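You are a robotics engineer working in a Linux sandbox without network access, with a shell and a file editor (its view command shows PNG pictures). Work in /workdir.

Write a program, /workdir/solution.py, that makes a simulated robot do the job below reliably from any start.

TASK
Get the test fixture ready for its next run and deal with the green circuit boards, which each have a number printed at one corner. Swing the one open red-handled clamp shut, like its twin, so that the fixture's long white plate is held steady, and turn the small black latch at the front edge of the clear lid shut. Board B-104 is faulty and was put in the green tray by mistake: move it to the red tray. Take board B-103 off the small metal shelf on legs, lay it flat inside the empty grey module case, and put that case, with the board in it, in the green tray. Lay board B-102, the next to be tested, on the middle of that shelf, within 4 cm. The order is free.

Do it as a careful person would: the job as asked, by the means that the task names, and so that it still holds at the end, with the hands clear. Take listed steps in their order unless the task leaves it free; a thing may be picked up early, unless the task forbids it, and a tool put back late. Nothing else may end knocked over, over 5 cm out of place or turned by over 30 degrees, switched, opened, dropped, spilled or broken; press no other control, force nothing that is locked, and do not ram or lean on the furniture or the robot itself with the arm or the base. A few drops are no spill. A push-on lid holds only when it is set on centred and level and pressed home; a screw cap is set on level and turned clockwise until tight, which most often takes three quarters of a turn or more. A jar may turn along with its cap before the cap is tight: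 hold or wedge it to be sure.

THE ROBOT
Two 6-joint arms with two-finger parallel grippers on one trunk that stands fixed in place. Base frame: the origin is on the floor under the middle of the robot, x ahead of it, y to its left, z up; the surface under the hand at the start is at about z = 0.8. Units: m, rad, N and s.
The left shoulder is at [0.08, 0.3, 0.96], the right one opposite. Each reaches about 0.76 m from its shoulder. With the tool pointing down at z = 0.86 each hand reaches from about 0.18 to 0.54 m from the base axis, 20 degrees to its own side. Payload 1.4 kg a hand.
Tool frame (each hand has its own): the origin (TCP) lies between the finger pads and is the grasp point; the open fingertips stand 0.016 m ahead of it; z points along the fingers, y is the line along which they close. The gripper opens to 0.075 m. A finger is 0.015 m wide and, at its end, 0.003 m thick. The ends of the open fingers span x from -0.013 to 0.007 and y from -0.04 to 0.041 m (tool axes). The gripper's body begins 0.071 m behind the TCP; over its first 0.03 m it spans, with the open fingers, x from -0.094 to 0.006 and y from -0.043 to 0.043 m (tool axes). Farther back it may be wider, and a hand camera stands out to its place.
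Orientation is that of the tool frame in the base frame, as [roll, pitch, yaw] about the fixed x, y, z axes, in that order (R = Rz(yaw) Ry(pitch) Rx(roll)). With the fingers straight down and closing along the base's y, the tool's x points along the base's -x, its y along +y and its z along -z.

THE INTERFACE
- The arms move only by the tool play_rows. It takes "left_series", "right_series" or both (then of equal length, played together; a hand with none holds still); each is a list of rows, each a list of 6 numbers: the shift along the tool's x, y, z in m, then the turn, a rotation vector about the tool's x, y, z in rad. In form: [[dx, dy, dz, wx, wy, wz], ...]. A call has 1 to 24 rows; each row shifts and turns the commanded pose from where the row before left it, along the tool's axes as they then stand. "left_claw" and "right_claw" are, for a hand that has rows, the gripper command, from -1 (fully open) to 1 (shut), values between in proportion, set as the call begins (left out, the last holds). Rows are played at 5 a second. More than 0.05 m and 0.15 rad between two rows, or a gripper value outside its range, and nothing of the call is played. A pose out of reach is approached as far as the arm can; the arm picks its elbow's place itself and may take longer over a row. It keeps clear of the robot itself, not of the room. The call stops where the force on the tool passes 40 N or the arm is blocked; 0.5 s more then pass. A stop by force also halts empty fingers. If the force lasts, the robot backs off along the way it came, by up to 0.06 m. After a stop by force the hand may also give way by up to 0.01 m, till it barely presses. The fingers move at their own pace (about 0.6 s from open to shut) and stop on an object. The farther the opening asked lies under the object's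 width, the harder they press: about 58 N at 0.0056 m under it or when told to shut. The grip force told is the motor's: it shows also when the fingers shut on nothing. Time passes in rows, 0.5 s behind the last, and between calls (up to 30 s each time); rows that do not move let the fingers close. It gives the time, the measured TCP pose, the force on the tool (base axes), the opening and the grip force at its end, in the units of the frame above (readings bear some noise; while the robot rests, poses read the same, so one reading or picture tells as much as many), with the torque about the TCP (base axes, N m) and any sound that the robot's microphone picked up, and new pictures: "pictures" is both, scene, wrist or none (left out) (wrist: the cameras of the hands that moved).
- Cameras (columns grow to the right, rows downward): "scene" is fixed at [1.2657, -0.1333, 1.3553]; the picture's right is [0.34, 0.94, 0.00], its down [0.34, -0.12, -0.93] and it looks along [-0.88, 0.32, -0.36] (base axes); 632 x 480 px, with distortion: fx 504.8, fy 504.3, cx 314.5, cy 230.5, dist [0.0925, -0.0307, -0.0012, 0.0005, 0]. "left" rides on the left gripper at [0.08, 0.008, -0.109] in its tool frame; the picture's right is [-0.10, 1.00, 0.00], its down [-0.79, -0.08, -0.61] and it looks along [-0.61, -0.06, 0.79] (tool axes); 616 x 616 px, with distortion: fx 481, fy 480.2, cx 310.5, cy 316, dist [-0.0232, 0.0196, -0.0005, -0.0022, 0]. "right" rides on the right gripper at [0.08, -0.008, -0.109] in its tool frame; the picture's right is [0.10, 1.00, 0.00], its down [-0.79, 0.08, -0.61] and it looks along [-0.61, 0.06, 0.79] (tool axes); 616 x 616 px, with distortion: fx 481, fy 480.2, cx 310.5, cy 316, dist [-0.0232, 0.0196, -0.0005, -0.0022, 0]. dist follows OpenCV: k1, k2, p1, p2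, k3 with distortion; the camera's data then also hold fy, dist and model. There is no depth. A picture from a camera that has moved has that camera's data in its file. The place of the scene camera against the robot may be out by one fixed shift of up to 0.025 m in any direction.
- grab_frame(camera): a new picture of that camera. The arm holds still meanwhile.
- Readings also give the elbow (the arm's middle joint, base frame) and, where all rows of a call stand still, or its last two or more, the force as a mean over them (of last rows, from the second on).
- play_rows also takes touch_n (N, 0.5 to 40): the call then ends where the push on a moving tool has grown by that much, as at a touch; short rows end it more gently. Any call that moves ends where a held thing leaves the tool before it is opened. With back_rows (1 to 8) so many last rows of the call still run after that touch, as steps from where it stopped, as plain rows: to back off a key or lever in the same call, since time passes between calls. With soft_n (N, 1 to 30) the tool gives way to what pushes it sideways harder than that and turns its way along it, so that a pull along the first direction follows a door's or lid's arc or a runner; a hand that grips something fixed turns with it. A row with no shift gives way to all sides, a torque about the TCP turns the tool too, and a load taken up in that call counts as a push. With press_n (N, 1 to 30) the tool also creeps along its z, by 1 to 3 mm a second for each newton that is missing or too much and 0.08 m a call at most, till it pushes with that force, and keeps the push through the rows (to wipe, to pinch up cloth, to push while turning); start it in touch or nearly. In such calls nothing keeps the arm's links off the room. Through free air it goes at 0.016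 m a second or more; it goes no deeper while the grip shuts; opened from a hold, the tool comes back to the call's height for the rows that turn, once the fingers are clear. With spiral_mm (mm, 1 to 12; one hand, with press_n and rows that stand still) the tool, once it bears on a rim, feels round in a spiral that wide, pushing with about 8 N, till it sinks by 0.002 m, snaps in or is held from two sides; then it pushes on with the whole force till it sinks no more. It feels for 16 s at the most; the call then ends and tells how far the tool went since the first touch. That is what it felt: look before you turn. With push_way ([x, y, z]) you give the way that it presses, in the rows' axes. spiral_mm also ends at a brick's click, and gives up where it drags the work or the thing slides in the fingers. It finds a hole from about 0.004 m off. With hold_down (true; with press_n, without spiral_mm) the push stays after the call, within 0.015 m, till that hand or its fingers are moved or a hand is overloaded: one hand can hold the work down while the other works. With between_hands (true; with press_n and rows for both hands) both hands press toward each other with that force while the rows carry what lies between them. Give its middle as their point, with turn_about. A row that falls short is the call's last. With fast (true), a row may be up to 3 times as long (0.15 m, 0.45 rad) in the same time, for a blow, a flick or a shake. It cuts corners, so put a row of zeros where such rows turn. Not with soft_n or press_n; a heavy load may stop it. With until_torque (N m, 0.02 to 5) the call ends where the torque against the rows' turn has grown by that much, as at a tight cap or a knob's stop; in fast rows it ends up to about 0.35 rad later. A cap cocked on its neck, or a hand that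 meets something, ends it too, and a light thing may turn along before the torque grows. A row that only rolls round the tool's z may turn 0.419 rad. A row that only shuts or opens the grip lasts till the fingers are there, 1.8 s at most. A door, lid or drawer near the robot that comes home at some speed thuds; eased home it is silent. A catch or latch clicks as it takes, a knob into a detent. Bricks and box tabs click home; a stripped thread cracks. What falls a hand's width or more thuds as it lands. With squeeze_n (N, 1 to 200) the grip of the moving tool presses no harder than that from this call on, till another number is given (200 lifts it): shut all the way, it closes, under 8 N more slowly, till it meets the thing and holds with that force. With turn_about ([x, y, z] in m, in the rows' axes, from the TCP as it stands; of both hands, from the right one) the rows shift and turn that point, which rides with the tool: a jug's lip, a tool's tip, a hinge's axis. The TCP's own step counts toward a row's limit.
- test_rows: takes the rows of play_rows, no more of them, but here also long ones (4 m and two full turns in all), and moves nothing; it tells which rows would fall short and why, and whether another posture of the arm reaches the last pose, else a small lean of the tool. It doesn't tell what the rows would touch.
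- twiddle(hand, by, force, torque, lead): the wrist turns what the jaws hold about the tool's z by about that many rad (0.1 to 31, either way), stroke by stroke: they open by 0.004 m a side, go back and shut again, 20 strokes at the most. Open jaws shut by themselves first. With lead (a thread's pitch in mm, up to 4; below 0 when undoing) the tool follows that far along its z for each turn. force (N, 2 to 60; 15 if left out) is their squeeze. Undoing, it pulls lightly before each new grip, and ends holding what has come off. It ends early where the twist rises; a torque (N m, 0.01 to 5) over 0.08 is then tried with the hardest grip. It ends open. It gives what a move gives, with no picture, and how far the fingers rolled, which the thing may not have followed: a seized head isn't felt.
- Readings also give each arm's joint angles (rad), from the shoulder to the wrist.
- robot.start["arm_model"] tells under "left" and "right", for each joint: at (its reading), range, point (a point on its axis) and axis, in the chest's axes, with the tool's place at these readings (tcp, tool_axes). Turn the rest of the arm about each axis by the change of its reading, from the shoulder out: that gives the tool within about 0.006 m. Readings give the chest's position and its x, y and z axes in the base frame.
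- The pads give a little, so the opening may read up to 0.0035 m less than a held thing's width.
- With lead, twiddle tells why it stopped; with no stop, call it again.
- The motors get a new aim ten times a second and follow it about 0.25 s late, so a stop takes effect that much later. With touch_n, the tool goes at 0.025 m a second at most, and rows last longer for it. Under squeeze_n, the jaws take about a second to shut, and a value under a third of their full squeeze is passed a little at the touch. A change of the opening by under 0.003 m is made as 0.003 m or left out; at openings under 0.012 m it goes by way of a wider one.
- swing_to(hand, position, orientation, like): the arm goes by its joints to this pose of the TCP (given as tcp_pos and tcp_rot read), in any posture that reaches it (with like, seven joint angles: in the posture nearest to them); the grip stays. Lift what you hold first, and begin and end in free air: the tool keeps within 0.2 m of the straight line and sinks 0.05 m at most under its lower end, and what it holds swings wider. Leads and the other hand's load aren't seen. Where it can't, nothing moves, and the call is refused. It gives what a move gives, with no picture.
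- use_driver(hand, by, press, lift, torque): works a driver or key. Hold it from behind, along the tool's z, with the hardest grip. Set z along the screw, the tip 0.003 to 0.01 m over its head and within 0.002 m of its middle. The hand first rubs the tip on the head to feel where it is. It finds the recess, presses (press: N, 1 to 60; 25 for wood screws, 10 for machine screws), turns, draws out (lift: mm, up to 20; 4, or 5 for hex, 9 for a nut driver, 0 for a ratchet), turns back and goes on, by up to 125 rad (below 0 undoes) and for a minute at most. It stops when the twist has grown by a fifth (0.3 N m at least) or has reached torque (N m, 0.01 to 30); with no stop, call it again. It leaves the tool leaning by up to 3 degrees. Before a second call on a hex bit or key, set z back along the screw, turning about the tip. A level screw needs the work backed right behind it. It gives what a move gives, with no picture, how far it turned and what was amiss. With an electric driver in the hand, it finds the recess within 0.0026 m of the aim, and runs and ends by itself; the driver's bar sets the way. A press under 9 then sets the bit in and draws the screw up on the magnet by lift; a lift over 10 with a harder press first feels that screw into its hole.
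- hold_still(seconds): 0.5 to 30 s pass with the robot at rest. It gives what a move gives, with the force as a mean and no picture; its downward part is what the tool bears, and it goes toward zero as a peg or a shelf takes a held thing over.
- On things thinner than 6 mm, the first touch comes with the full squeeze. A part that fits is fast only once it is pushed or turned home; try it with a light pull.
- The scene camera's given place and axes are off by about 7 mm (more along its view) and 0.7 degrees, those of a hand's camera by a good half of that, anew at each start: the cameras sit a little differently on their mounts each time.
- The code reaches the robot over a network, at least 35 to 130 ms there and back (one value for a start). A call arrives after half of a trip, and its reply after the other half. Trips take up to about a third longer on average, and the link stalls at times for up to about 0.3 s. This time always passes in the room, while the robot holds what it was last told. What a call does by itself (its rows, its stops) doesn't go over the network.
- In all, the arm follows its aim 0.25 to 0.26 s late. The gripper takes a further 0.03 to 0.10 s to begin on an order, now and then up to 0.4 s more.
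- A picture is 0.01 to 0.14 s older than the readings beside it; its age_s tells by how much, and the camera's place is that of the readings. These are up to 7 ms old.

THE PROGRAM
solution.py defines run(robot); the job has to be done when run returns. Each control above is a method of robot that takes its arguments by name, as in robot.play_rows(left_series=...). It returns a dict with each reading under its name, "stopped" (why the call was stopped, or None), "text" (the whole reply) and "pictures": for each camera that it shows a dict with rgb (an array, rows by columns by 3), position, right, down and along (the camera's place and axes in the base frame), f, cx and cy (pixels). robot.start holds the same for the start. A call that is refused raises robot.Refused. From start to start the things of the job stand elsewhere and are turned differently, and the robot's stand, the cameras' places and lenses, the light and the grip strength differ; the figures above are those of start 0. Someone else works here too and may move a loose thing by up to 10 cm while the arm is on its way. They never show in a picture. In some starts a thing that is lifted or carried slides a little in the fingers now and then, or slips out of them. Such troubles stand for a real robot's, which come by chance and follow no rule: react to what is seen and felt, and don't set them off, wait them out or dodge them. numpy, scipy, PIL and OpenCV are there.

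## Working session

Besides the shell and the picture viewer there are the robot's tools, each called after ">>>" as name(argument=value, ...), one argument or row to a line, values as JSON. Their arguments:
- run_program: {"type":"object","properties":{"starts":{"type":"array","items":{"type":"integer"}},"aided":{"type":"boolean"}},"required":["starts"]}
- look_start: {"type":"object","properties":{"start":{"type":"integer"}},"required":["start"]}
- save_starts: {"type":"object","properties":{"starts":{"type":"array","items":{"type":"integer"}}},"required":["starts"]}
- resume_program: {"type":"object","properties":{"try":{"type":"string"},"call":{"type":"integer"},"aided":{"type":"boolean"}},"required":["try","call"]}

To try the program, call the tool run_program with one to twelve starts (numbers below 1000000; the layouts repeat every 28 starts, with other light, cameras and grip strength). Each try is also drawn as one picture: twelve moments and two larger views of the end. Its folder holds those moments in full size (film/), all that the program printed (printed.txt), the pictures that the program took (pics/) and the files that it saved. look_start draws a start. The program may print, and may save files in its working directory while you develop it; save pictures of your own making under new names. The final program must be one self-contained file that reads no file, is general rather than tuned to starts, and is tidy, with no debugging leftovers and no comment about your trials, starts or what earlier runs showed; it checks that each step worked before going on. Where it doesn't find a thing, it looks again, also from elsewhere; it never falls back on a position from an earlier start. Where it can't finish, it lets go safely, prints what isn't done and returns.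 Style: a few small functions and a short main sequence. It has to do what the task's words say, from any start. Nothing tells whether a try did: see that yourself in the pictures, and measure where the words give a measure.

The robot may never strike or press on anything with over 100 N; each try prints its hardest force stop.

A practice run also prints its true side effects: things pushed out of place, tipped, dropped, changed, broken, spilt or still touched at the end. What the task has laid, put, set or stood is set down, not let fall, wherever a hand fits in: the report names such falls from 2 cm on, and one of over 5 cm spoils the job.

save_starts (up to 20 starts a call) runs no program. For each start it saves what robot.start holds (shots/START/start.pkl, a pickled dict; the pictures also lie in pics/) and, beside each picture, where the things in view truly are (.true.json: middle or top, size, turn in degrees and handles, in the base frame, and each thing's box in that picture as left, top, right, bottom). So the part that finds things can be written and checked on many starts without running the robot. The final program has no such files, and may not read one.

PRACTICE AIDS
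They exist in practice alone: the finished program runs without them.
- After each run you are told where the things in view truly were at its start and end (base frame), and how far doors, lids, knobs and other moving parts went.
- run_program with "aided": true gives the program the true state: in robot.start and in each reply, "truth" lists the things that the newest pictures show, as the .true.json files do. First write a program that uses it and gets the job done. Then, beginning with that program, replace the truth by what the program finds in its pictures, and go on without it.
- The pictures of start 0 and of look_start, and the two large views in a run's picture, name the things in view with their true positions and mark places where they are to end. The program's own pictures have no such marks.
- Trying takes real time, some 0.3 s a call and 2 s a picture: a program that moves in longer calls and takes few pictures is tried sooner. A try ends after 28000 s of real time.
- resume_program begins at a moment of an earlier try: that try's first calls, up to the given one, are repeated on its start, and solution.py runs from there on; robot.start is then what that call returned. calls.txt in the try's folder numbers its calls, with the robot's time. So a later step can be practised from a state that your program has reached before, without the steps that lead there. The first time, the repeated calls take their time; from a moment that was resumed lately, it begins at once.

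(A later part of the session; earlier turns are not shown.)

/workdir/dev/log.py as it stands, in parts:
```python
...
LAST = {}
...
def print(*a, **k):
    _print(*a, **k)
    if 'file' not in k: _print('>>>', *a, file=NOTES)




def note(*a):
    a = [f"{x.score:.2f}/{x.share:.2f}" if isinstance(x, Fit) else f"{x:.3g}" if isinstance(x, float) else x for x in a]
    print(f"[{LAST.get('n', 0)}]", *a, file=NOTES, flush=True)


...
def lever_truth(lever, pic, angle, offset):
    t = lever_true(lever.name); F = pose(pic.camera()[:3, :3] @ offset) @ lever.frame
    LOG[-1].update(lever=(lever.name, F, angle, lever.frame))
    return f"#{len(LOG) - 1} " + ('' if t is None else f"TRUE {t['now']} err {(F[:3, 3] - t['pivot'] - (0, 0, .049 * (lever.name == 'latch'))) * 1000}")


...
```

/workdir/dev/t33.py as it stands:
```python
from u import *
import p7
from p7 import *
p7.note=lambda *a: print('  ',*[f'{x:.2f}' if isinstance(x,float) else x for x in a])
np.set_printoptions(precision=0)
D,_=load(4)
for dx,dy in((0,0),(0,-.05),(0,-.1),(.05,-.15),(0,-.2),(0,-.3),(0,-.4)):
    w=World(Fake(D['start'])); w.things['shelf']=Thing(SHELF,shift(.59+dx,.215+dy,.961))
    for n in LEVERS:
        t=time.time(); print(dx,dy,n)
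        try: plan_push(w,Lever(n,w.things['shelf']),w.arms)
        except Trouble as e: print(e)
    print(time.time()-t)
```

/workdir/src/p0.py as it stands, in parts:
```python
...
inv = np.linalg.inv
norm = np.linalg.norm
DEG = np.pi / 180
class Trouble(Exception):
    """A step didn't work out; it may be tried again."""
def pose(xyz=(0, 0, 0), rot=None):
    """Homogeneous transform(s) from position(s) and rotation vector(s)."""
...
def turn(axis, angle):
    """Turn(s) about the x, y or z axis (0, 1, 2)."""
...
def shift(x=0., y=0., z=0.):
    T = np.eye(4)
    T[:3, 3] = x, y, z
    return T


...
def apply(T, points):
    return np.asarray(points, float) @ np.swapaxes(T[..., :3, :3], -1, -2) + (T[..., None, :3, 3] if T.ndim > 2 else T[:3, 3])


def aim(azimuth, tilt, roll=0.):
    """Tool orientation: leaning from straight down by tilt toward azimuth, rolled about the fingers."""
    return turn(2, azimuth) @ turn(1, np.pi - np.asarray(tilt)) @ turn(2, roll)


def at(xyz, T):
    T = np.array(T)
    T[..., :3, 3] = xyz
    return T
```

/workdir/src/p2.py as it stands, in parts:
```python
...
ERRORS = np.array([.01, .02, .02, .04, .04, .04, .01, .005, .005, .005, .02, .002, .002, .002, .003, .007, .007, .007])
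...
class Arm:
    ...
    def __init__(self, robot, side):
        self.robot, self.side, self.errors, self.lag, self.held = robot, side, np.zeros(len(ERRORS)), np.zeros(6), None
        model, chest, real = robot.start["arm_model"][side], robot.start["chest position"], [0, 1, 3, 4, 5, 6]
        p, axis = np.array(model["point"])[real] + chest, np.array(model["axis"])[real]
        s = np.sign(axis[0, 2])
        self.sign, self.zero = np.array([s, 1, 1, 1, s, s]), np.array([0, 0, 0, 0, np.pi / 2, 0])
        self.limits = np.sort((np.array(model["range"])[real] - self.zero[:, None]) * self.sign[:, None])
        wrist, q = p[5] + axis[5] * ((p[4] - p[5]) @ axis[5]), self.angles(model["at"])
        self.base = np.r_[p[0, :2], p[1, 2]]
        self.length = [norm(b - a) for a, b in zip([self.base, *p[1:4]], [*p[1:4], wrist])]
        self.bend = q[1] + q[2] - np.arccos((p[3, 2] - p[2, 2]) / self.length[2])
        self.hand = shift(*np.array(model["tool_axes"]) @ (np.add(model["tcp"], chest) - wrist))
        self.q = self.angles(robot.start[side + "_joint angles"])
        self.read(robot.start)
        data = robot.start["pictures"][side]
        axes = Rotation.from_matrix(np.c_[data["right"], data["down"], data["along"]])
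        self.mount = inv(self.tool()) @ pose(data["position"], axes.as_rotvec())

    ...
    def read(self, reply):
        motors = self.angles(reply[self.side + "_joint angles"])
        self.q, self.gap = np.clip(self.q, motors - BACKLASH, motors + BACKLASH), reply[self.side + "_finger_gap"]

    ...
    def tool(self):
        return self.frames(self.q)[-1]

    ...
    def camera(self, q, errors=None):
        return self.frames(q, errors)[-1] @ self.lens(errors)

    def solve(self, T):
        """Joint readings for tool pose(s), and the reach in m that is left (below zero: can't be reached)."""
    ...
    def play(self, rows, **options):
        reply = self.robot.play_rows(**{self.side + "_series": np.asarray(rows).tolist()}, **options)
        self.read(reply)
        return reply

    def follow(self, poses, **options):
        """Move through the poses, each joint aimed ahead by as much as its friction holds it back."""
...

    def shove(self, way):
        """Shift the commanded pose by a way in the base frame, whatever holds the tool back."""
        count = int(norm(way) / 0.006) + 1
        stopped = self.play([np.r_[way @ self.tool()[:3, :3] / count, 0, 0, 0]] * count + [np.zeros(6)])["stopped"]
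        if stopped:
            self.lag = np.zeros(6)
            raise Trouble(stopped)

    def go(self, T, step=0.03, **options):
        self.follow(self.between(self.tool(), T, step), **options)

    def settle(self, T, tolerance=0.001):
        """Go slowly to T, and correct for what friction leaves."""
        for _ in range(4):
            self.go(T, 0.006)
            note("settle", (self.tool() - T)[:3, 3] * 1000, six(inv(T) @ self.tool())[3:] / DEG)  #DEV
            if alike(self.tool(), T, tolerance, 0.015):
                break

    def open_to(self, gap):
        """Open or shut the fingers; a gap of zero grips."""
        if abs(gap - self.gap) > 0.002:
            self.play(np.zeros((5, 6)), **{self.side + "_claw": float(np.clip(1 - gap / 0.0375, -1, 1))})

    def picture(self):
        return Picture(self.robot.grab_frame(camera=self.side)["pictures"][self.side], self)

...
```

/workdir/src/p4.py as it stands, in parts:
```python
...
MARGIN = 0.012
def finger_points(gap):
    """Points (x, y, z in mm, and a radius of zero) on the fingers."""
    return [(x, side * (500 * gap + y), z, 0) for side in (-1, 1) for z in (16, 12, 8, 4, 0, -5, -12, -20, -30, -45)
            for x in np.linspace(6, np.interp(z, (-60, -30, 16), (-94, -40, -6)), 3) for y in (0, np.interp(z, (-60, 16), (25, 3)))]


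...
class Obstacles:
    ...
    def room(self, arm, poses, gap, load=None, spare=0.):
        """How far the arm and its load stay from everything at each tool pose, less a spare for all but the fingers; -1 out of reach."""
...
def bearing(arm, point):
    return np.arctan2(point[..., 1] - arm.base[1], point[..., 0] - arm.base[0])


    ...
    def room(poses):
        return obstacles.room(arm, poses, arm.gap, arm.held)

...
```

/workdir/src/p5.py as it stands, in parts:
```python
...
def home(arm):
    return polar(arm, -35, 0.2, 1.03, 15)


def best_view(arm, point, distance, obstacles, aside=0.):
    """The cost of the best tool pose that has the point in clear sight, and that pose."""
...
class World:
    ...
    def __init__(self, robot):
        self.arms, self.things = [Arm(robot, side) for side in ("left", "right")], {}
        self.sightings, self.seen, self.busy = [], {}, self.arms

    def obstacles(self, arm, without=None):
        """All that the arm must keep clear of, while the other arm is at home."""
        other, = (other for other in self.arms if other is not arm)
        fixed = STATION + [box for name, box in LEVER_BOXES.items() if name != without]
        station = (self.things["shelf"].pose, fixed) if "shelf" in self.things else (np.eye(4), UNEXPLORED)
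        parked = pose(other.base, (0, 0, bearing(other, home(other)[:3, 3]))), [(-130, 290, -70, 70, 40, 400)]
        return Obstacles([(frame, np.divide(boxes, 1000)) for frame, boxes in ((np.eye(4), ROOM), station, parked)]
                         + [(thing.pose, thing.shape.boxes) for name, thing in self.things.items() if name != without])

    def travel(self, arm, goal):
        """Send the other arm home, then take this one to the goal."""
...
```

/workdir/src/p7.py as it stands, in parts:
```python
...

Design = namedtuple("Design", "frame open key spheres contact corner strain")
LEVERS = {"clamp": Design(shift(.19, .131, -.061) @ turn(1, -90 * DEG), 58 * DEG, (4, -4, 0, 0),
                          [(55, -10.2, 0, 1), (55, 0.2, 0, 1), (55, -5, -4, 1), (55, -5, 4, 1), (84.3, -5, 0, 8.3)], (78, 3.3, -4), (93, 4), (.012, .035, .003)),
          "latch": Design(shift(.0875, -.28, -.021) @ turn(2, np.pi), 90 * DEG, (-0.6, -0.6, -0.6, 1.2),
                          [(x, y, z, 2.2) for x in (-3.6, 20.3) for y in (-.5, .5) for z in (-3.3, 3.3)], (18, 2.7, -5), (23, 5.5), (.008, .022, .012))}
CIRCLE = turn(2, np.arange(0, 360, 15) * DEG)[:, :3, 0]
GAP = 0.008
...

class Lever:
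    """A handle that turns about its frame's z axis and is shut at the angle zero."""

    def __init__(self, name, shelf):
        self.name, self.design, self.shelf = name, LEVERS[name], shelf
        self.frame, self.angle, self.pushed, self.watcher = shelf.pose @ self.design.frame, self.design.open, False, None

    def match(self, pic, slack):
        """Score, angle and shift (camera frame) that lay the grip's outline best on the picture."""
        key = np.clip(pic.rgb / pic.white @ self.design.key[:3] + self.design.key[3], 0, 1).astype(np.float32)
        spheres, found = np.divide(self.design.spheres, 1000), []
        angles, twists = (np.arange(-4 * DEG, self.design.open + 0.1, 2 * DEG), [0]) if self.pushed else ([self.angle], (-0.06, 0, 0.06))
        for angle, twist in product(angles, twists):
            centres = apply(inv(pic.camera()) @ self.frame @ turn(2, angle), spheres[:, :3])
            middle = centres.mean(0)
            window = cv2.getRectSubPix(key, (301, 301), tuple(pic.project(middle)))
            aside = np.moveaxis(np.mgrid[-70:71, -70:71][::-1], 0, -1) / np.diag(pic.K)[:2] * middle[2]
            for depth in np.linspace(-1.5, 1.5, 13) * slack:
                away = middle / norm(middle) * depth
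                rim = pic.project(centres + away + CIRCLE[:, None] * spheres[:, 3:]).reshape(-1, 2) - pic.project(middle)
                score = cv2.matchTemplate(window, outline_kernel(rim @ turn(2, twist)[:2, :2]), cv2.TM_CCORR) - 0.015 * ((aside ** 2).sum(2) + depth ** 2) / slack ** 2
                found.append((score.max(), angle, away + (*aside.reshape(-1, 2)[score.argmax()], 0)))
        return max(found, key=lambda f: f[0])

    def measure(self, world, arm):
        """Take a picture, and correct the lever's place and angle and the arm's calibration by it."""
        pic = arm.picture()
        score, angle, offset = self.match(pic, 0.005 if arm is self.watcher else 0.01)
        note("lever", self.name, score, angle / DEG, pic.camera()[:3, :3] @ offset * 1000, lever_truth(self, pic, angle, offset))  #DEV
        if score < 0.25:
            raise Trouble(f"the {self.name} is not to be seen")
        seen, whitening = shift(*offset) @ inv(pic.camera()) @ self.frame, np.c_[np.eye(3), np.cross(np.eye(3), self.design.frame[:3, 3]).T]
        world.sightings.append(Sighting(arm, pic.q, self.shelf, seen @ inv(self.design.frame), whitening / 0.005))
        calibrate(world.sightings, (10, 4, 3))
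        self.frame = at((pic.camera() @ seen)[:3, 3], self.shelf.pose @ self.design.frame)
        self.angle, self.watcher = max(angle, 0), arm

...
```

View /workdir/v/a.png

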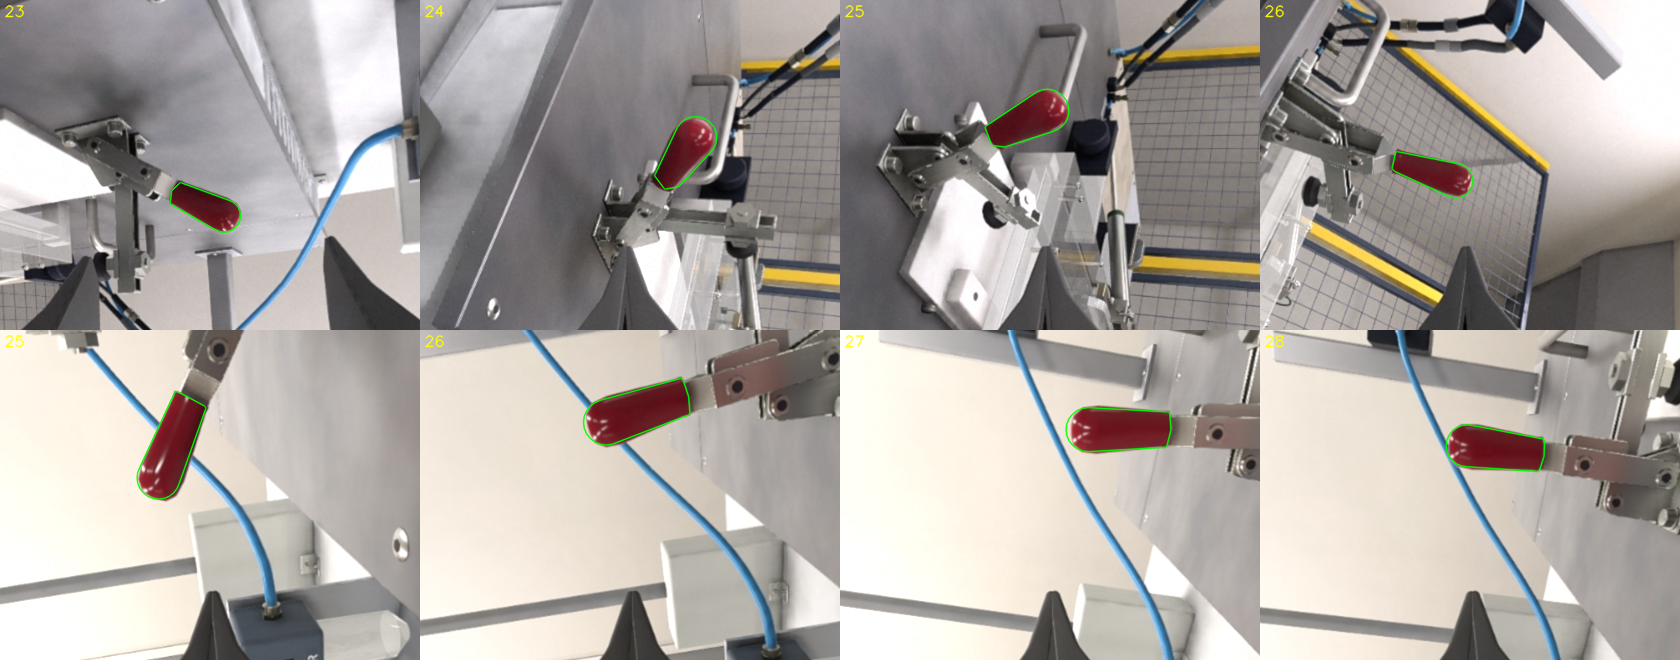

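```bash
cd /workdir; python3 - <<'E'
import re
p=open('src/p7.py').read()
p=p.replace('"frame open key spheres contact corner strain"','"frame open key spheres contact corner surplus lean"')
p=p.replace('(78, 3.3, -4), (93, 4), (.012, .035, .003))','(76, 3.3, -15), (93, 4), 0.011, 0.04)')
p=p.replace('(23, 5.5), (.008, .022, .012))','(23, 5.5), 0, 0.02)')
a=p.index('class Lever'); b=p.index('    def match')
p=p[:a]+'''class Lever:
    """A handle that turns about its frame's z axis and is shut at the angle zero."""

    def __init__(self, world, name):
        self.world, self.name, self.design = world, name, LEVERS[name]
        self.angle, self.pushed, self.watcher = self.design.open, False, None

    @property
    def frame(self):
        return self.world.station() @ self.design.frame

'''+p[b:]
a=p.index('    def measure')
p=p[:a]+'''    def measure(self, arm):
        """Take a picture, and correct the lever's angle and the station's place, as this arm finds it."""
        pic = arm.picture()
        score, angle, offset = self.match(pic, 0.005 if arm is self.watcher else 0.01)
        note("lever", self.name, score, angle / DEG, pic.camera()[:3, :3] @ offset * 1000, lever_truth(self, pic, angle, offset))  #DEV
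        if score < 0.25:
            raise Trouble("it is not to be seen")
        self.world.drift = self.world.drift + pic.camera()[:3, :3] @ offset
        self.angle, self.watcher = max(angle, 0), arm

    def pushing(self, arm, turns, angles, gap=0.):
        """For each orientation and angle: the tool pose with the shut fingers a gap behind the grip, and how flawed (m) the touch is."""
        frames, (x, y, z), (end, top) = self.frame @ turn(2, angles), self.design.contact, self.design.corner
        local, finger = at((0, 0, 0), inv(frames) @ turns[..., None, :, :]), np.array(finger_points(0))[:, :3] - (0, 0, 16)
        points, tip = apply(local, finger), finger[:, 2] == 0
        z = z - points[..., tip, 2].min(-1)
        lead = np.where((points[..., 0] < end - x) & (points[..., 2] < top - z[..., None]) | tip, points[..., 1], np.inf).min(-1)
        poses = frames @ at(np.stack([np.full_like(z, x), y - lead + 1000 * gap, z], -1) / 1000, local) @ shift(z=-0.016)
        short = np.clip(0.004 - arm.solve(poses)[1], 0, self.design.surplus)
        return pose(short[..., None] * self.frame[:3, 2]) @ poses, short + (points[..., tip, 1].min(-1) - lead) / 1000

    def behind(self, arm, turned, angle, gap=GAP):
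        return self.pushing(arm, turned, [angle], gap)[0][0]


def drawn_back(T):
    return T @ shift(-0.015, 0, -0.07)


def plan_push(lever, arms):
    """The arm and orientation that push the lever best, and the angle as far as which they reach."""
    swing, tilt, roll = (grid.ravel() * DEG for grid in np.meshgrid(np.arange(-42, 43, 6), np.arange(30, 97, 6), np.arange(-105, 106, 15)))
    angles, world, options = np.linspace(lever.angle, 0, 6), lever.world, []
    for arm in arms:
        turns = aim(bearing(arm, lever.frame[:3, 3]) + swing, tilt, roll)
        poses, flaw = lever.pushing(arm, turns, np.r_[angles[0], angles], np.r_[GAP, 0 * angles])
        (q, reach), room = arm.solve(poses), world.obstacles(arm, lever.name).room(arm, poses, 0, spare=0.008)
        fine = np.logical_and.accumulate((room > 0.001) & (world.obstacles(arm).room(arm, drawn_back(poses[:, :1]), 0) > MARGIN), 1)
        cost = np.where(fine, 0.03 / (reach + 0.01) + 0.015 / np.minimum(room, 0.02) + 350 * flaw, 25).mean(1)
        cost += 3 * turns[:, :3, 2] @ lever.frame[:3, 2] + 0.2 * norm(q[:, 0] - arm.q, axis=1)
        best = cost.argmin()
        note("push option", arm.side, cost[best], np.array([swing, tilt, roll])[:, best] / DEG, reach[best, [0, 3, 6]] * 1000, np.maximum(room[best, [0, 3, 6]] * 1000, -99), flaw[best, [0, 3, 6]] * 1000)  #DEV
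        options.append((cost[best], arm, turns[best], angles[fine[best, 1:]]))
    _, arm, turned, reached = min(options, key=lambda option: option[0])
    if len(reached) < 2:
        raise Trouble("it is out of reach")
    return arm, turned, reached[-1]


def push(arm, lever, turned, end):
    """Lead the shut fingers along the lever's arc and, at its stop, lean on it until it clicks; returns whether it was pressed home."""
    clicks, lean, way = arm.clicks, 0, -lever.frame[:3, 1]
    for T in lever.pushing(arm, turned, np.linspace(lever.angle, end, 2 + int((lever.angle - end) / 0.15)))[0]:
        arm.go(T, 0.006)
        note("stroke", (T - arm.tool())[:3, 3] @ lever.frame[:3, :3] * 1000, arm.clicks - clicks)  #DEV
    for gap in () if end else (-0.004, -0.008, -0.011, *[-0.014] * 4):
        if arm.clicks == clicks and lean < lever.design.lean:
            T = lever.behind(arm, turned, 0, gap)
            arm.go(T, 0.006)
            lean += max((T - arm.tool())[:3, 3] @ way, 0)
            note("lean", (T - arm.tool())[:3, 3] @ lever.frame[:3, :3] * 1000, lean * 1000, LAST['reply'][arm.side + '_wrist_force'] @ lever.frame[:3, :3], arm.clicks - clicks)  #DEV
    arm.settle(lever.behind(arm, turned, end), 0.004)
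    return arm.clicks > clicks or lean > lever.design.lean


def shut(world, name):
    """Push a lever until it is heard or felt, and also seen, to be at its stop."""
    lever, done = Lever(world, name), False
    for attempt in range(8):
        try:
            arm = plan_push(lever, world.arms)[0]
            if arm is not lever.watcher:
                grip = apply(lever.frame @ turn(2, lever.angle), np.divide(lever.design.contact, 1000))
                world.travel(arm, best_view(arm, grip, 0.25, world.obstacles(arm), 0.5 * (attempt % 3 - 1) * (attempt > 0))[1])
                lever.measure(arm)
            turned = plan_push(lever, [arm])[1]
            arm.open_to(0)
            world.travel(arm, drawn_back(lever.behind(arm, turned, lever.angle)))
            lever.measure(arm)
            _, turned, end = plan_push(lever, [arm])
            world.travel(arm, drawn_back(lever.behind(arm, turned, lever.angle)))
            arm.settle(lever.behind(arm, turned, lever.angle), 0.002)
            lever.pushed = True
            pressed = push(arm, lever, turned, end)
            arm.go(drawn_back(arm.tool()), 0.012)
            lever.measure(arm)
            done = pressed and lever.angle < 7 * DEG
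        except Trouble as trouble:
            print(f"{name}: {trouble}")
            lever.watcher = None
        if done:
            break
    world.drift = np.zeros(3)
    return done
'''
open('src/p7.py','w').write(p)
p=open('src/p2.py').read()
p=p.replace('''        self.read(reply)
        return reply
''','''        self.read(reply)
        self.clicks += "click" in reply["text"]
        return reply
''')
p=p.replace('''self.lag, self.held = robot, side, np.zeros(len(ERRORS)), np.zeros(6), None''','''self.lag = robot, side, np.zeros(len(ERRORS)), np.zeros(6)
        self.held, self.clicks = None, 0''')
a=p.index('    def shove'); b=p.index('    def go(')
p=p[:a]+p[b:]
open('src/p2.py','w').write(p)
p=open('src/p5.py').read()
p=p.replace('''self.seen, self.busy = [], {}, self.arms
''','''self.seen, self.busy, self.drift = [], {}, self.arms, np.zeros(3)

    def station(self):
        """The frame of the fixed things: the shelf's, shifted by what a hand finds at the fixture."""
        return pose(self.drift) @ self.things["shelf"].pose
''')
p=p.replace('station = (self.things["shelf"].pose, fixed)','station = (self.station(), fixed)')
open('src/p5.py','w').write(p)
p=open('src/p8.py').read().replace('from p6','from p7'); open('src/p8.py','w').write(p)
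p=open('dev/t33.py').read().replace("plan_push(w,Lever(n,w.things['shelf']),w.arms)","plan_push(Lever(w,n),w.arms)"); open('dev/t33.py','w').write(p)
E
./py dev/t33.py | grep -v "^[0-9.]*$" | grep -v " 2[2-9]\.[0-9]* \["; python3 build.py log e6
```

```text
0 0 clamp
   push option left 0.87 [  -6.   78. -105.] [27. 29. 28.] [ 3. 28. 24.] [6. 3. 1.]
0 0 latch
   push option right 1.29 [ 30.  60. -15.] [20. 40. 50.] [ 5. 17. 28.] [3. 0. 0.]
0 -0.05 clamp
   push option left 0.28 [  -6.   78. -105.] [30. 29. 28.] [ 6. 32. 25.] [5. 2. 0.]
0 -0.05 latch
   push option right 1.16 [ 30.  60. -15.] [33. 54. 65.] [ 5. 17. 28.] [3. 1. 0.]
0 -0.1 clamp
   push option left 0.50 [   0.   78. -105.] [27. 26. 25.] [ 5. 30. 25.] [5. 3. 0.]
0 -0.1 latch
   push option right 1.17 [ 36.  60. -15.] [32. 52. 65.] [ 5. 17. 28.] [3. 1. 0.]
0.05 -0.15 clamp
   push option left 3.24 [   6.   78. -105.] [4. 4. 4.] [ 3. 27. 23.] [6. 5. 6.]
0.05 -0.15 latch
   push option right 2.16 [ 30.  66. -30.] [30. 53. 67.] [ 5. 16. 28.] [7. 0. 0.]
0 -0.2 clamp
   push option left 0.43 [   6.   78. -105.] [24. 23. 22.] [ 6. 32. 25.] [5. 2. 0.]
0 -0.2 latch
   push option right 1.37 [ 42.  54. -15.] [ 8. 28. 42.] [ 5. 17. 27.] [3. 1. 0.]
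0 -0.3 clamp
   push option left 0.45 [  12.   78. -105.] [21. 20. 17.] [ 6. 33. 25.] [5. 2. 0.]
0 -0.3 latch
   push option right 1.85 [ 30.  48. -45.] [23. 41. 58.] [ 5. 15. 29.] [6. 4. 2.]
0 -0.4 clamp
   push option left 9.02 [ 18.  78. -90.] [  8.   3. -14.] [  7.  28. -99.] [ 6. 10. 11.]
0 -0.4 latch
   push option right 2.53 [ 36.  54. -45.] [16. 34. 52.] [ 5. 15. 29.] [8. 4. 2.]
1227 lines
```

>>> run_program(
  starts=[1,3,4,30],
  aided=true,
)

```text
start 1: the program ran to its end; ended at 196 s after 103 calls; force stops 0; side effects: none; picture: runs/013_start1/film.png
truly, at the start (base frame, m): console-side clamp lever middle [0.83, 0.241, 0.932], turned to 58.0 degrees (shut 0.0, open 58.0); lid latch middle [0.727, -0.216, 0.936], turned to 90.0 degrees (shut 0.0, open 90.0); circuit board middle [0.45, -0.18, 0.813], turned 90.0 degrees; red tray top [0.381, 0.285, 0.803], turned -116.0 degrees; circuit board middle [0.627, 0.056, 0.97], turned 5.0 degrees; grey module case middle [0.457, 0.021, 0.807], turned 99.0 degrees; green tray top [0.45, -0.18, 0.803], turned 90.0 degrees; circuit board middle [0.318, 0.0, 0.809], turned 12.0 degrees; pick-off shelf top [0.64, 0.076, 0.961], turned 90.0 degrees; reject tray middle [0.381, 0.285, 0.811], turned -116.0 degrees; pass tray middle [0.45, -0.18, 0.811], turned 90.0 degrees; programming plug middle [0.55, 0.345, 0.847], turned 90.0 degrees; flash button middle [0.552, 0.398, 0.835], slid to -0.0 (shut 0.0, open 0.004); electronics module middle [0.612, 0.235, 0.81], turned 93.0 degrees; module cover middle [0.62, 0.235, 0.818], turned 93.0 degrees; emergency stop button middle [0.56, 0.485, 0.886], slid to 0.0 (shut 0.0, open 0.008)
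truly, at the end (base frame, m): console-side clamp lever middle [0.83, 0.193, 0.955], turned to -0.0 degrees (shut 0.0, open 58.0); lid latch middle [0.727, -0.215, 0.936], turned to -0.0 degrees (shut 0.0, open 90.0); circuit board middle [0.45, -0.18, 0.813], turned 90.0 degrees; red tray top [0.381, 0.285, 0.803], turned -116.0 degrees; circuit board middle [0.627, 0.056, 0.97], turned 5.0 degrees; grey module case middle [0.457, 0.021, 0.807], turned 99.0 degrees; green tray top [0.45, -0.18, 0.803], turned 90.0 degrees; circuit board middle [0.318, 0.0, 0.809], turned 12.0 degrees; pick-off shelf top [0.64, 0.076, 0.961], turned 90.0 degrees; reject tray middle [0.381, 0.285, 0.811], turned -116.0 degrees; module cover middle [0.37, 0.65, 0.818], turned 90.0 degrees; electronics module middle [0.362, 0.65, 0.81], turned 90.0 degrees; emergency stop button middle [0.56, 0.485, 0.886], slid to 0.0 (shut 0.0, open 0.008); programming plug middle [0.55, 0.345, 0.847], turned 90.0 degrees; flash button middle [0.552, 0.398, 0.835], slid to -0.0 (shut 0.0, open 0.004); pass tray middle [0.45, -0.18, 0.811], turned 90.0 degrees
truly, parts that move: console-side clamp lever turns from 0 (shut) to 58 (open) degrees: 58 at the start, -0 to 58 on the way, -0 at the end; lid latch turns from 0 (shut) to 90 (open) degrees: 90 at the start, -0 to 90 on the way, -0 at the end; flash button slides from 0 (shut) to 4 (open) mm: -0 at the start, -0 to -0 on the way, -0 at the end; emergency stop button slides from 0 (shut) to 8 (open) mm: 0 at the start, 0 to 0 on the way, 0 at the end; reset button slides from 0 (shut) to 4 (open) mm: -0 at the start, -0 to -0 on the way, -0 at the end; console-side clamp arm turns from 0 (shut) to 90 (open) degrees: 88 at the start, 0 to 88 on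 the way, 0 at the end; air regulator knob turns from 0 (shut) to 270 (open) degrees: 225 at the start, 225 to 225 on the way, 225 at the end; air valve lever turns from 0 (shut) to 90 (open) degrees: 0 at the start, 0 to 0 on the way, 0 at the end
clamp True
latch True

start 3: the program ran to its end; ended at 222 s after 121 calls; force stops 0; side effects: none; picture: runs/013_start3/film.png
truly, at the start (base frame, m): console-side clamp lever middle [0.78, -0.009, 0.932], turned to 58.0 degrees (shut 0.0, open 58.0); lid latch middle [0.677, -0.466, 0.936], turned to 90.0 degrees (shut 0.0, open 90.0); circuit board middle [0.4, -0.43, 0.813], turned 90.0 degrees; circuit board middle [0.621, -0.197, 0.97], turned 179.0 degrees; grey module case middle [0.425, -0.211, 0.807], turned -28.0 degrees; green tray top [0.4, -0.43, 0.803], turned 90.0 degrees; circuit board middle [0.265, -0.228, 0.809], turned -57.0 degrees; pick-off shelf top [0.59, -0.174, 0.961], turned 90.0 degrees; reset button middle [0.505, 0.325, 0.867], slid to -0.0 (shut 0.0, open 0.004); start button middle [0.505, 0.365, 0.867], slid to -0.0 (shut 0.0, open 0.004); emergency stop button middle [0.51, 0.235, 0.886], slid to 0.0 (shut 0.0, open 0.008); module cover middle [0.32, 0.4, 0.818], turned 90.0 degrees; pass tray middle [0.4, -0.43, 0.811], turned 90.0 degrees; electronics module middle [0.312, 0.4, 0.81], turned 90.0 degrees; tester mode dial middle [0.575, 0.3, 0.869], turned to 0.0 degrees (shut 0.0, open 60.0); flash button middle [0.502, 0.148, 0.835], slid to -0.0 (shut 0.0, open 0.004)
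truly, at the end (base frame, m): console-side clamp lever middle [0.78, -0.057, 0.955], turned to -0.0 degrees (shut 0.0, open 58.0); lid latch middle [0.677, -0.465, 0.936], turned to -0.0 degrees (shut 0.0, open 90.0); circuit board middle [0.4, -0.43, 0.813], turned 90.0 degrees; circuit board middle [0.621, -0.197, 0.97], turned 179.0 degrees; grey module case middle [0.425, -0.211, 0.807], turned -28.0 degrees; green tray top [0.4, -0.43, 0.803], turned 90.0 degrees; circuit board middle [0.265, -0.228, 0.809], turned -57.0 degrees; pick-off shelf top [0.59, -0.174, 0.961], turned 90.0 degrees; module cover middle [0.32, 0.4, 0.818], turned 90.0 degrees; electronics module middle [0.312, 0.4, 0.81], turned 90.0 degrees; module cover middle [0.32, 0.55, 0.818], turned 90.0 degrees; electronics module middle [0.312, 0.55, 0.81], turned 90.0 degrees; pass tray middle [0.4, -0.43, 0.811], turned 90.0 degrees; press ram middle [0.555, 0.525, 0.944], slid to -0.0 (shut 0.0, open 0.06); emergency stop button middle [0.51, 0.235, 0.886], slid to 0.0 (shut 0.0, open 0.008); press lever middle [0.606, 0.571, 1.084], turned to -0.0 degrees (shut 0.0, open 100.0)
truly, parts that move: console-side clamp lever turns from 0 (shut) to 58 (open) degrees: 58 at the start, -0 to 58 on the way, -0 at the end; lid latch turns from 0 (shut) to 90 (open) degrees: 90 at the start, -0 to 90 on the way, -0 at the end; reset button slides from 0 (shut) to 4 (open) mm: -0 at the start, -0 to -0 on the way, -0 at the end; start button slides from 0 (shut) to 4 (open) mm: -0 at the start, -0 to -0 on the way, -0 at the end; emergency stop button slides from 0 (shut) to 8 (open) mm: 0 at the start, 0 to 0 on the way, 0 at the end; tester mode dial turns from 0 (shut) to 60 (open) degrees: 0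 at the start, 0 to 0 on the way, 0 at the end; flash button slides from 0 (shut) to 4 (open) mm: -0 at the start, -0 to -0 on the way, -0 at the end; press lever turns from 0 (shut) to 100 (open) degrees: -0 at the start, -0 to -0 on the way, -0 at the end
clamp True
latch True

start 4: the program ran to its end; ended at 193 s after 102 calls; force stops 0; side effects: none; picture: runs/013_start4/film.png
truly, at the start (base frame, m): console-side clamp lever middle [0.78, 0.391, 0.932], turned to 58.0 degrees (shut 0.0, open 58.0); lid latch middle [0.677, -0.066, 0.936], turned to 90.0 degrees (shut 0.0, open 90.0); circuit board middle [0.4, -0.03, 0.813], turned 90.0 degrees; red tray top [0.339, 0.386, 0.803], turned -81.0 degrees; circuit board middle [0.619, 0.189, 0.97], turned -99.0 degrees; grey module case middle [0.404, 0.174, 0.807], turned -89.0 degrees; green tray top [0.4, -0.03, 0.803], turned 90.0 degrees; circuit board middle [0.242, 0.151, 0.809], turned 51.0 degrees; pick-off shelf top [0.59, 0.226, 0.961], turned 90.0 degrees; reject tray middle [0.339, 0.386, 0.811], turned -81.0 degrees; grey case cover middle [0.55, -0.285, 0.806], turned 94.0 degrees; electronics module middle [0.562, 0.385, 0.81], turned 93.0 degrees; module cover middle [0.57, 0.385, 0.818], turned 93.0 degrees; programming plug middle [0.5, 0.495, 0.847], turned 90.0 degrees; programming lead middle [0.622, 0.423, 0.813]; flash button middle [0.502, 0.548, 0.835], slid to -0.0 (shut 0.0, open 0.004)
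truly, at the end (base frame, m): console-side clamp lever middle [0.78, 0.343, 0.955], turned to -0.0 degrees (shut 0.0, open 58.0); lid latch middle [0.677, -0.065, 0.936], turned to -0.0 degrees (shut 0.0, open 90.0); circuit board middle [0.4, -0.03, 0.813], turned 90.0 degrees; circuit board middle [0.619, 0.189, 0.97], turned -99.0 degrees; grey module case middle [0.404, 0.174, 0.807], turned -89.0 degrees; green tray top [0.4, -0.03, 0.803], turned 90.0 degrees; circuit board middle [0.242, 0.151, 0.809], turned 51.0 degrees; pick-off shelf top [0.59, 0.226, 0.961], turned 90.0 degrees; reject tray middle [0.339, 0.386, 0.811], turned -81.0 degrees; programming plug middle [0.5, 0.495, 0.847], turned 90.0 degrees; flash button middle [0.502, 0.548, 0.835], slid to -0.0 (shut 0.0, open 0.004); emergency stop button middle [0.51, 0.635, 0.886], slid to 0.0 (shut 0.0, open 0.008); module cover middle [0.57, 0.385, 0.818], turned 93.0 degrees; electronics module middle [0.562, 0.385, 0.81], turned 93.0 degrees; grey case cover middle [0.55, -0.285, 0.806], turned 94.0 degrees; board tray middle [0.57, -0.545, 0.811], turned 90.0 degrees
truly, parts that move: console-side clamp lever turns from 0 (shut) to 58 (open) degrees: 58 at the start, -0 to 58 on the way, -0 at the end; lid latch turns from 0 (shut) to 90 (open) degrees: 90 at the start, -0 to 90 on the way, -0 at the end; flash button slides from 0 (shut) to 4 (open) mm: -0 at the start, -0 to -0 on the way, -0 at the end; emergency stop button slides from 0 (shut) to 8 (open) mm: 0 at the start, 0 to 0 on the way, 0 at the end; console-side clamp arm turns from 0 (shut) to 90 (open) degrees: 88 at the start, 0 to 88 on the way, 0 at the end; reset button slides from 0 (shut) to 4 (open) mm: -0 at the start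, -0 to -0 on the way, -0 at the end; sprung pressure fingers slides from 0 (shut) to 3 (open) mm: 1.4 at the start, 1.4 to 1.4 on the way, 1.4 at the end; air regulator knob turns from 0 (shut) to 270 (open) degrees: 225 at the start, 225 to 225 on the way, 225 at the end
clamp True
latch True

start 30: the program ran to its end; ended at 196 s after 107 calls; force stops 0; side effects: none; picture: runs/013_start30/film.png
truly, at the start (base frame, m): console-side clamp lever middle [0.78, 0.091, 0.932], turned to 58.0 degrees (shut 0.0, open 58.0); lid latch middle [0.677, -0.366, 0.936], turned to 90.0 degrees (shut 0.0, open 90.0); circuit board middle [0.4, -0.33, 0.813], turned 90.0 degrees; circuit board middle [0.615, -0.077, 0.97], turned 2.0 degrees; grey module case middle [0.42, -0.121, 0.807], turned 158.0 degrees; green tray top [0.4, -0.33, 0.803], turned 90.0 degrees; circuit board middle [0.268, -0.143, 0.809], turned -166.0 degrees; pick-off shelf top [0.59, -0.074, 0.961], turned 90.0 degrees; pass tray middle [0.4, -0.33, 0.811], turned 90.0 degrees; emergency stop button middle [0.51, 0.335, 0.886], slid to 0.0 (shut 0.0, open 0.008); flash button middle [0.502, 0.248, 0.835], slid to -0.0 (shut 0.0, open 0.004); programming plug middle [0.5, 0.195, 0.847], turned 90.0 degrees; reset button middle [0.505, 0.425, 0.867], slid to -0.0 (shut 0.0, open 0.004); start button middle [0.505, 0.465, 0.867], slid to -0.0 (shut 0.0, open 0.004); tester mode dial middle [0.575, 0.4, 0.869], turned to 0.0 degrees (shut 0.0, open 60.0); module cover middle [0.32, 0.5, 0.818], turned 90.0 degrees
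truly, at the end (base frame, m): console-side clamp lever middle [0.78, 0.043, 0.955], turned to -0.0 degrees (shut 0.0, open 58.0); lid latch middle [0.677, -0.365, 0.936], turned to -0.0 degrees (shut 0.0, open 90.0); circuit board middle [0.4, -0.33, 0.813], turned 90.0 degrees; circuit board middle [0.615, -0.077, 0.97], turned 2.0 degrees; grey module case middle [0.42, -0.121, 0.807], turned 158.0 degrees; green tray top [0.4, -0.33, 0.803], turned 90.0 degrees; circuit board middle [0.268, -0.143, 0.809], turned -166.0 degrees; pick-off shelf top [0.59, -0.074, 0.961], turned 90.0 degrees; module cover middle [0.32, 0.5, 0.818], turned 90.0 degrees; electronics module middle [0.312, 0.5, 0.81], turned 90.0 degrees; pass tray middle [0.4, -0.33, 0.811], turned 90.0 degrees; reset button middle [0.505, 0.425, 0.867], slid to -0.0 (shut 0.0, open 0.004); start button middle [0.505, 0.465, 0.867], slid to -0.0 (shut 0.0, open 0.004); emergency stop button middle [0.51, 0.335, 0.886], slid to 0.0 (shut 0.0, open 0.008); module cover middle [0.32, 0.65, 0.818], turned 90.0 degrees; electronics module middle [0.312, 0.65, 0.81], turned 90.0 degrees
truly, parts that move: console-side clamp lever turns from 0 (shut) to 58 (open) degrees: 58 at the start, -0 to 58 on the way, -0 at the end; lid latch turns from 0 (shut) to 90 (open) degrees: 90 at the start, -0 to 90 on the way, -0 at the end; emergency stop button slides from 0 (shut) to 8 (open) mm: 0 at the start, 0 to 0 on the way, 0 at the end; flash button slides from 0 (shut) to 4 (open) mm: -0 at the start, -0 to -0 on the way, -0 at the end; reset button slides from 0 (shut) to 4 (open) mm: -0 at the start, -0 to -0 on the way, -0 at the end; start button slides from 0 (shut) to 4 (open) mm: -0 at the start, -0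 to -0 on the way, -0 at the end; tester mode dial turns from 0 (shut) to 60 (open) degrees: 0 at the start, 0 to 0 on the way, 0 at the end; tester power switch turns from 0 (shut) to 60 (open) degrees: 60 at the start, 60 to 60 on the way, 60 at the end
clamp True
latch True
```

```bash
cd /workdir; ls runs | tail -5; wc -l src/p7.py; python3 - <<'E'
import re
for s in (1,3,4,30):
    out=[]
    for l in open(f'runs/013_start{s}/notes.txt'):
        m=re.match(r'\[(\d+)\] (stroke|lean|lever) (.*)',l)
        if m:
            g=re.findall(r'\[([^\]]*)\]',m[3]); f=lambda x:','.join('%.0f'%float(v) for v in x.split())
            if m[2]=='lever': out.append('\n  '+m[3].split('[')[0]+'err '+f(g[-1])+' ')
            else: out.append(m[2][0]+f(g[0])+('!' if l.strip()[-1]!='0' else '')+' ')
    print('start',s,''.join(out))
E
```

```text
012_start3
013_start1
013_start3
013_start30
013_start4
141 src/p7.py
start 1 
  clamp 0.651 58 err -2,-5,4 
  clamp 0.604 58 err -3,-7,4 s7,2,-0 s6,0,-0 s6,-0,-0 s2,-0,0 s-11,-2,0 s-9,-2,1 s-9,0,-0 s-5,-6,0 l-5,-9,1 l-4,-11,2! 
  clamp 0.638 0 err -7,-2,7 
  latch 0.53 90 err 1,-3,-3 
  latch 0.539 90 err 0,-1,0 s2,1,0 s1,-1,-0 s1,0,-1 s1,0,-2 s1,-0,-3 s2,-2,-2 s2,-2,-2 s1,-2,-2 s1,-2,-2 s2,-3,-2 s2,-3,-2 s0,-1,-2 l-0,-3,-2! 
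  latch 0.522 2 err -0,-3,-0 
start 3 
  clamp 0.635 58 err -4,-4,10 
  clamp 0.545 58 err -8,-5,12 s-0,-1,1 s7,-2,-0 s10,-2,1 s3,-2,1 s-4,0,0 s5,-0,0 s-22,0,-6 
  clamp 0.579 20 err -7,-7,18 
  clamp 0.451 20 err -14,-1,12 s-0,-0,1 s-1,-5,2 s-1,2,-1 s-1,-3,3 l-2,-7,3 l-1,-10,4 l-0,-10,6 l-2,-11,6! 
  clamp 0.586 2 err -15,0,14 
  latch 0.525 90 err -5,-2,0 
  latch 0.454 90 err -5,0,2 s4,-2,-3 s3,-1,-2 s0,0,-2 s1,2,-1 s-0,-0,-1 s1,0,-1 s1,1,-1 s2,-0,-2 s-0,-1,-1 s-0,-2,-1 s-0,-2,-1 s-0,-4,-1 l-1,-4,-1! 
  latch 0.472 2 err -5,-1,3 
start 4 
  clamp 0.674 58 err 2,-13,-0 
  clamp 0.621 58 err 5,-15,-2 s4,1,0 s10,2,-1 s8,1,-1 s-1,1,-0 s1,-0,-0 s2,-2,-0 s-2,2,-0 s-5,-5,1 l-4,-8,0 l-3,-10,1 l-4,-11,1! 
  clamp 0.58 2 err -1,-13,-0 
  latch 0.545 90 err -4,-5,0 
  latch 0.561 90 err -2,-5,-0 s0,-0,-2 s2,0,-2 s4,0,-2 s-0,0,-2 s1,-0,-3 s1,-2,-1 s2,-2,-1 s1,-2,-1 s2,-3,-1 s2,-3,-1 s-0,-0,-1 s-1,1,-2! 
  latch 0.62 -2 err -1,-4,1 
start 30 
  clamp 0.664 58 err -11,1,6 
  clamp 0.516 58 err -8,-3,-2 s-1,-3,1 s2,-2,-0 s4,-3,-1 s-1,-1,-1 s0,-0,2 s0,-3,2 s1,-3,1 s-1,-4,2 l-1,-7,3 l0,-9,3 l-1,-10,3! 
  clamp 0.567 0 err -13,3,4 
  latch 0.553 90 err -9,2,-0 
  latch 0.488 90 err -12,2,-0 s2,-2,2 s-0,-2,1 s1,-0,1 s-1,1,0 s-0,-1,-0 s0,-1,0 s1,-2,0 s-0,-2,1 s1,-2,0 s1,-2,0 s-2,-1,1 s-0,-3,1 l-2,-4,2! 
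  latch 0.473 -2 err -8,3,-2 
```

```bash
cd /workdir; grep -v "settle" runs/007_start0/notes.txt | cut -c1-200 | head -75
```

```text
grep: runs/007_start0/notes.txt: No such file or directory
```

```bash
cd /workdir; ls runs/007_start0; grep -v "settle" runs/007_start0/printed.txt | cut -c1-220 | head -70
```

```text
calls.txt
film
film.png
log.pkl
pics
printed.txt
solution.py
[42] {'shelf': array([592.4, 210.7, 961. ]), 'green tray': array([403.8, -34.5, 800. ]), 'red tray': array([329.3, 404.4, 800. ]), 'case': array([414.6, 185.8, 800. ]), 'B-104': array([403.8, -34.5, 803.4]), 'B-103': arr
[45] look#20 l red tray | red tray 0.66/0.45[ 8.7 -2.2  0. ]-0.2 | case 0.64/0.33[ 3.1 -2.3  1.1]-0.9
[47] look#21 l B-104 | green tray 0.69/0.40[ 6.3 -1.9  0. ]-0.3 | B-104 0.77/0.62[ 5.7 -0.7  2.1]-0.5
[47] PLAN B-104 left 0.0458 20 False [np.float64(1.6004683343982624)]
[50] look#22 l B-104 | B-104 0.65/0.54[ 6.8 -0.5  1.8]-0.7
[59] gripped 44.9 45.8
[61] held 0.69/0.32 [-2.7 -1.8 -0.2]
[61] look#23 l None | HELD tilt 2.4 [ 6.  -0.3  3.4]-0.6 tilt2
[63] held 0.62/0.32 [ 0.1 -0.1 -0.1]
[63] look#24 l red tray | red tray 0.62/0.26[6.4 2.3 0. ]-0.0 | HELD tilt 1.5 [7.4 1.  2.1]-0.3 tilt1
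[71] held 0.64/0.32 [-0.   0.   0.1]
[71] look#25 l red tray | red tray 0.65/0.19[7.2 3.2 0. ]0.1 | HELD tilt 0.2 [6.9 1.8 2. ]-0.4
[74] look#26 l B-104 | B-104 0.70/0.49[7.4 0.3 2.4]-0.3
[76] look#27 l red tray | red tray 0.60/0.42[ 7.  -1.1  0. ]-0.5 | B-104 0.85/0.62[ 6.  -2.   1.5]-0.3
True
[78] look#28 l case | case 0.68/0.69[4.5 0.1 1. ]-0.4
[78] case ease 0.691
True
[80] look#29 l B-103 | shelf 0.72/0.62[ 5.  -2.7 -0. ]-0.3 | B-103 0.78/0.54[ 6.8 -2.4  0.1]-0.3
[80] PLAN B-103 left 0.0582 40 True [np.float64(inf), (342, np.float64(7.131115074033611))]
[83] look#30 l B-103 | shelf 0.76/0.31[ 5.1 -2.7  0.4]0.2 | B-103 0.74/0.54[ 5.6 -2.2  0.7]-0.2
[92] gripped 56.8 58.2
[94] held 0.64/0.38 [-1.9  1.5  1.7]
[94] look#31 l None | shelf 0.67/0.33[ 3.8 -3.   1.3]-0.3 | HELD tilt 2.1 [ 6.3 -3.   1.1]-0.2 tilt2
[97] held 0.78/0.37 [-0. -0. -0.]
[97] look#32 l None | HELD tilt 1.2 [ 2.6 -1.6  0.8]0.2 tilt2
[101] held 0.81/0.38 [-0.  -0.1  0.1]
[101] look#33 l None | HELD tilt 0.2 [ 1.5 -0.9  0.5]0.1 tilt1
[104] look#34 l B-103 | B-103 0.72/0.56[ 2.6 -0.8  0.8]-0.2
[106] look#35 l case | case 0.66/0.71[2.7 0.3 0.1]-0.2
[108] look#36 l B-103 | B-103 0.80/0.62[2.4 0.8 0.5]-0.2
[108] PLAN B-103 left 0.0458 10 False [np.float64(1.4844759620220653)]
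[111] look#37 l B-103 | B-103 0.73/0.51[ 0.2 -0.9  1.2]-0.6
[119] gripped 44.9 45.8
[121] held 0.71/0.36 [-1.9 -0.5  3.3]
[121] look#38 l None | HELD tilt 0.9 [ 4.8  0.7 -0.7]-0.3 tilt2
[123] held 0.68/0.36 [-0.8  0.1  0.5]
[123] look#39 l case | case 0.57/0.31[3.4 0.4 0.5]-0.2 | HELD tilt 0.7 [ 7.9 -1.9 -2. ]-0.1 tilt1
[127] held 0.78/0.34 [ 3.1 -1.2 -3.9]
[127] look#40 l case | HELD tilt 1.3 [4.5 0.2 0.4]-0.7 tilt1
[132] held 0.81/0.34 [ 0.3 -0.3 -0.6]
[132] look#41 l case | HELD tilt 0.4 [ 5.1 -0.4  1.8]-0.0 tilt1
[137] held 0.57/0.36 [-3.8  1.4  4.8]
[137] look#42 l case | HELD tilt 1.9 [ 8.6 -2.1 -2.7]-0.4 tilt2
[140] look#43 l B-103 | case 0.54/0.58[3.8 0.4 0.1]-0.2 | B-103 0.75/0.41[4.7 0.5 0.4]-0.4
True
[142] look#44 l green tray | green tray 0.61/0.46[ 5.7 -3.9  0. ]-0.3
[144] look#45 l case | case 0.72/0.70[ 3.6 -0.9 -0.1]-0.3
[144] PLAN case left 0.0032 10 False [np.float64(1.988363438611918)]
[147] look#46 l case | case 0.63/0.57[ 3.4 -0.1 -0. ]-0.4
[155] gripped 2 3.2
[157] held 0.55/0.32 [0.2 0.8 0.2]
[157] look#47 l None | HELD tilt 3.6 [ 4.4 -0.1  0.9]-0.1 tilt3
[159] held 0.71/0.32 [ 0.4 -0.6 -0.5]
[159] look#48 l green tray | HELD tilt 0.6 [ 3.6 -1.   1.1]-0.0 tilt1
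case: the green tray is no longer where it was
[160] held 0.71/0.32 [-0.1  0.   0.1]
[160] look#49 l None | HELD tilt 0.7 [ 3.7 -1.1  1. ]-0.0 tilt1
[162] held 0.65/0.32 [-0.2  0.1  0.1]
[162] look#50 l None | HELD tilt 0.0 [ 4.3 -0.3  0.8]0.3 tilt1
[167] held 0.60/0.34 [-0.6 -0.4  2.7]
[167] look#51 l None | HELD tilt 0.5 [ 4.8 -1.2 -2.2]-0.1 tilt1
[170] look#52 l case | 
[172] look#53 l green tray | green tray 0.60/0.41[ 6.4 -3.5  0. ]-0.2
[174] look#54 l case | 
[176] look#55 l case | case 0.87/0.50[3.1 0.8 0.1]0.3
[176] PLAN case left 0.0032 10 False [np.float64(1.9991142499056211)]
[178] look#56 l case | 
case: it is no longer where it was
[180] look#57 l green tray | green tray 0.59/0.41[ 5.7 -4.   0. ]-0.2
```

```bash
cd /workdir; ./py dev/show.py 007_start0 22 24 39 42 43 48
```

```text
(no output)
```

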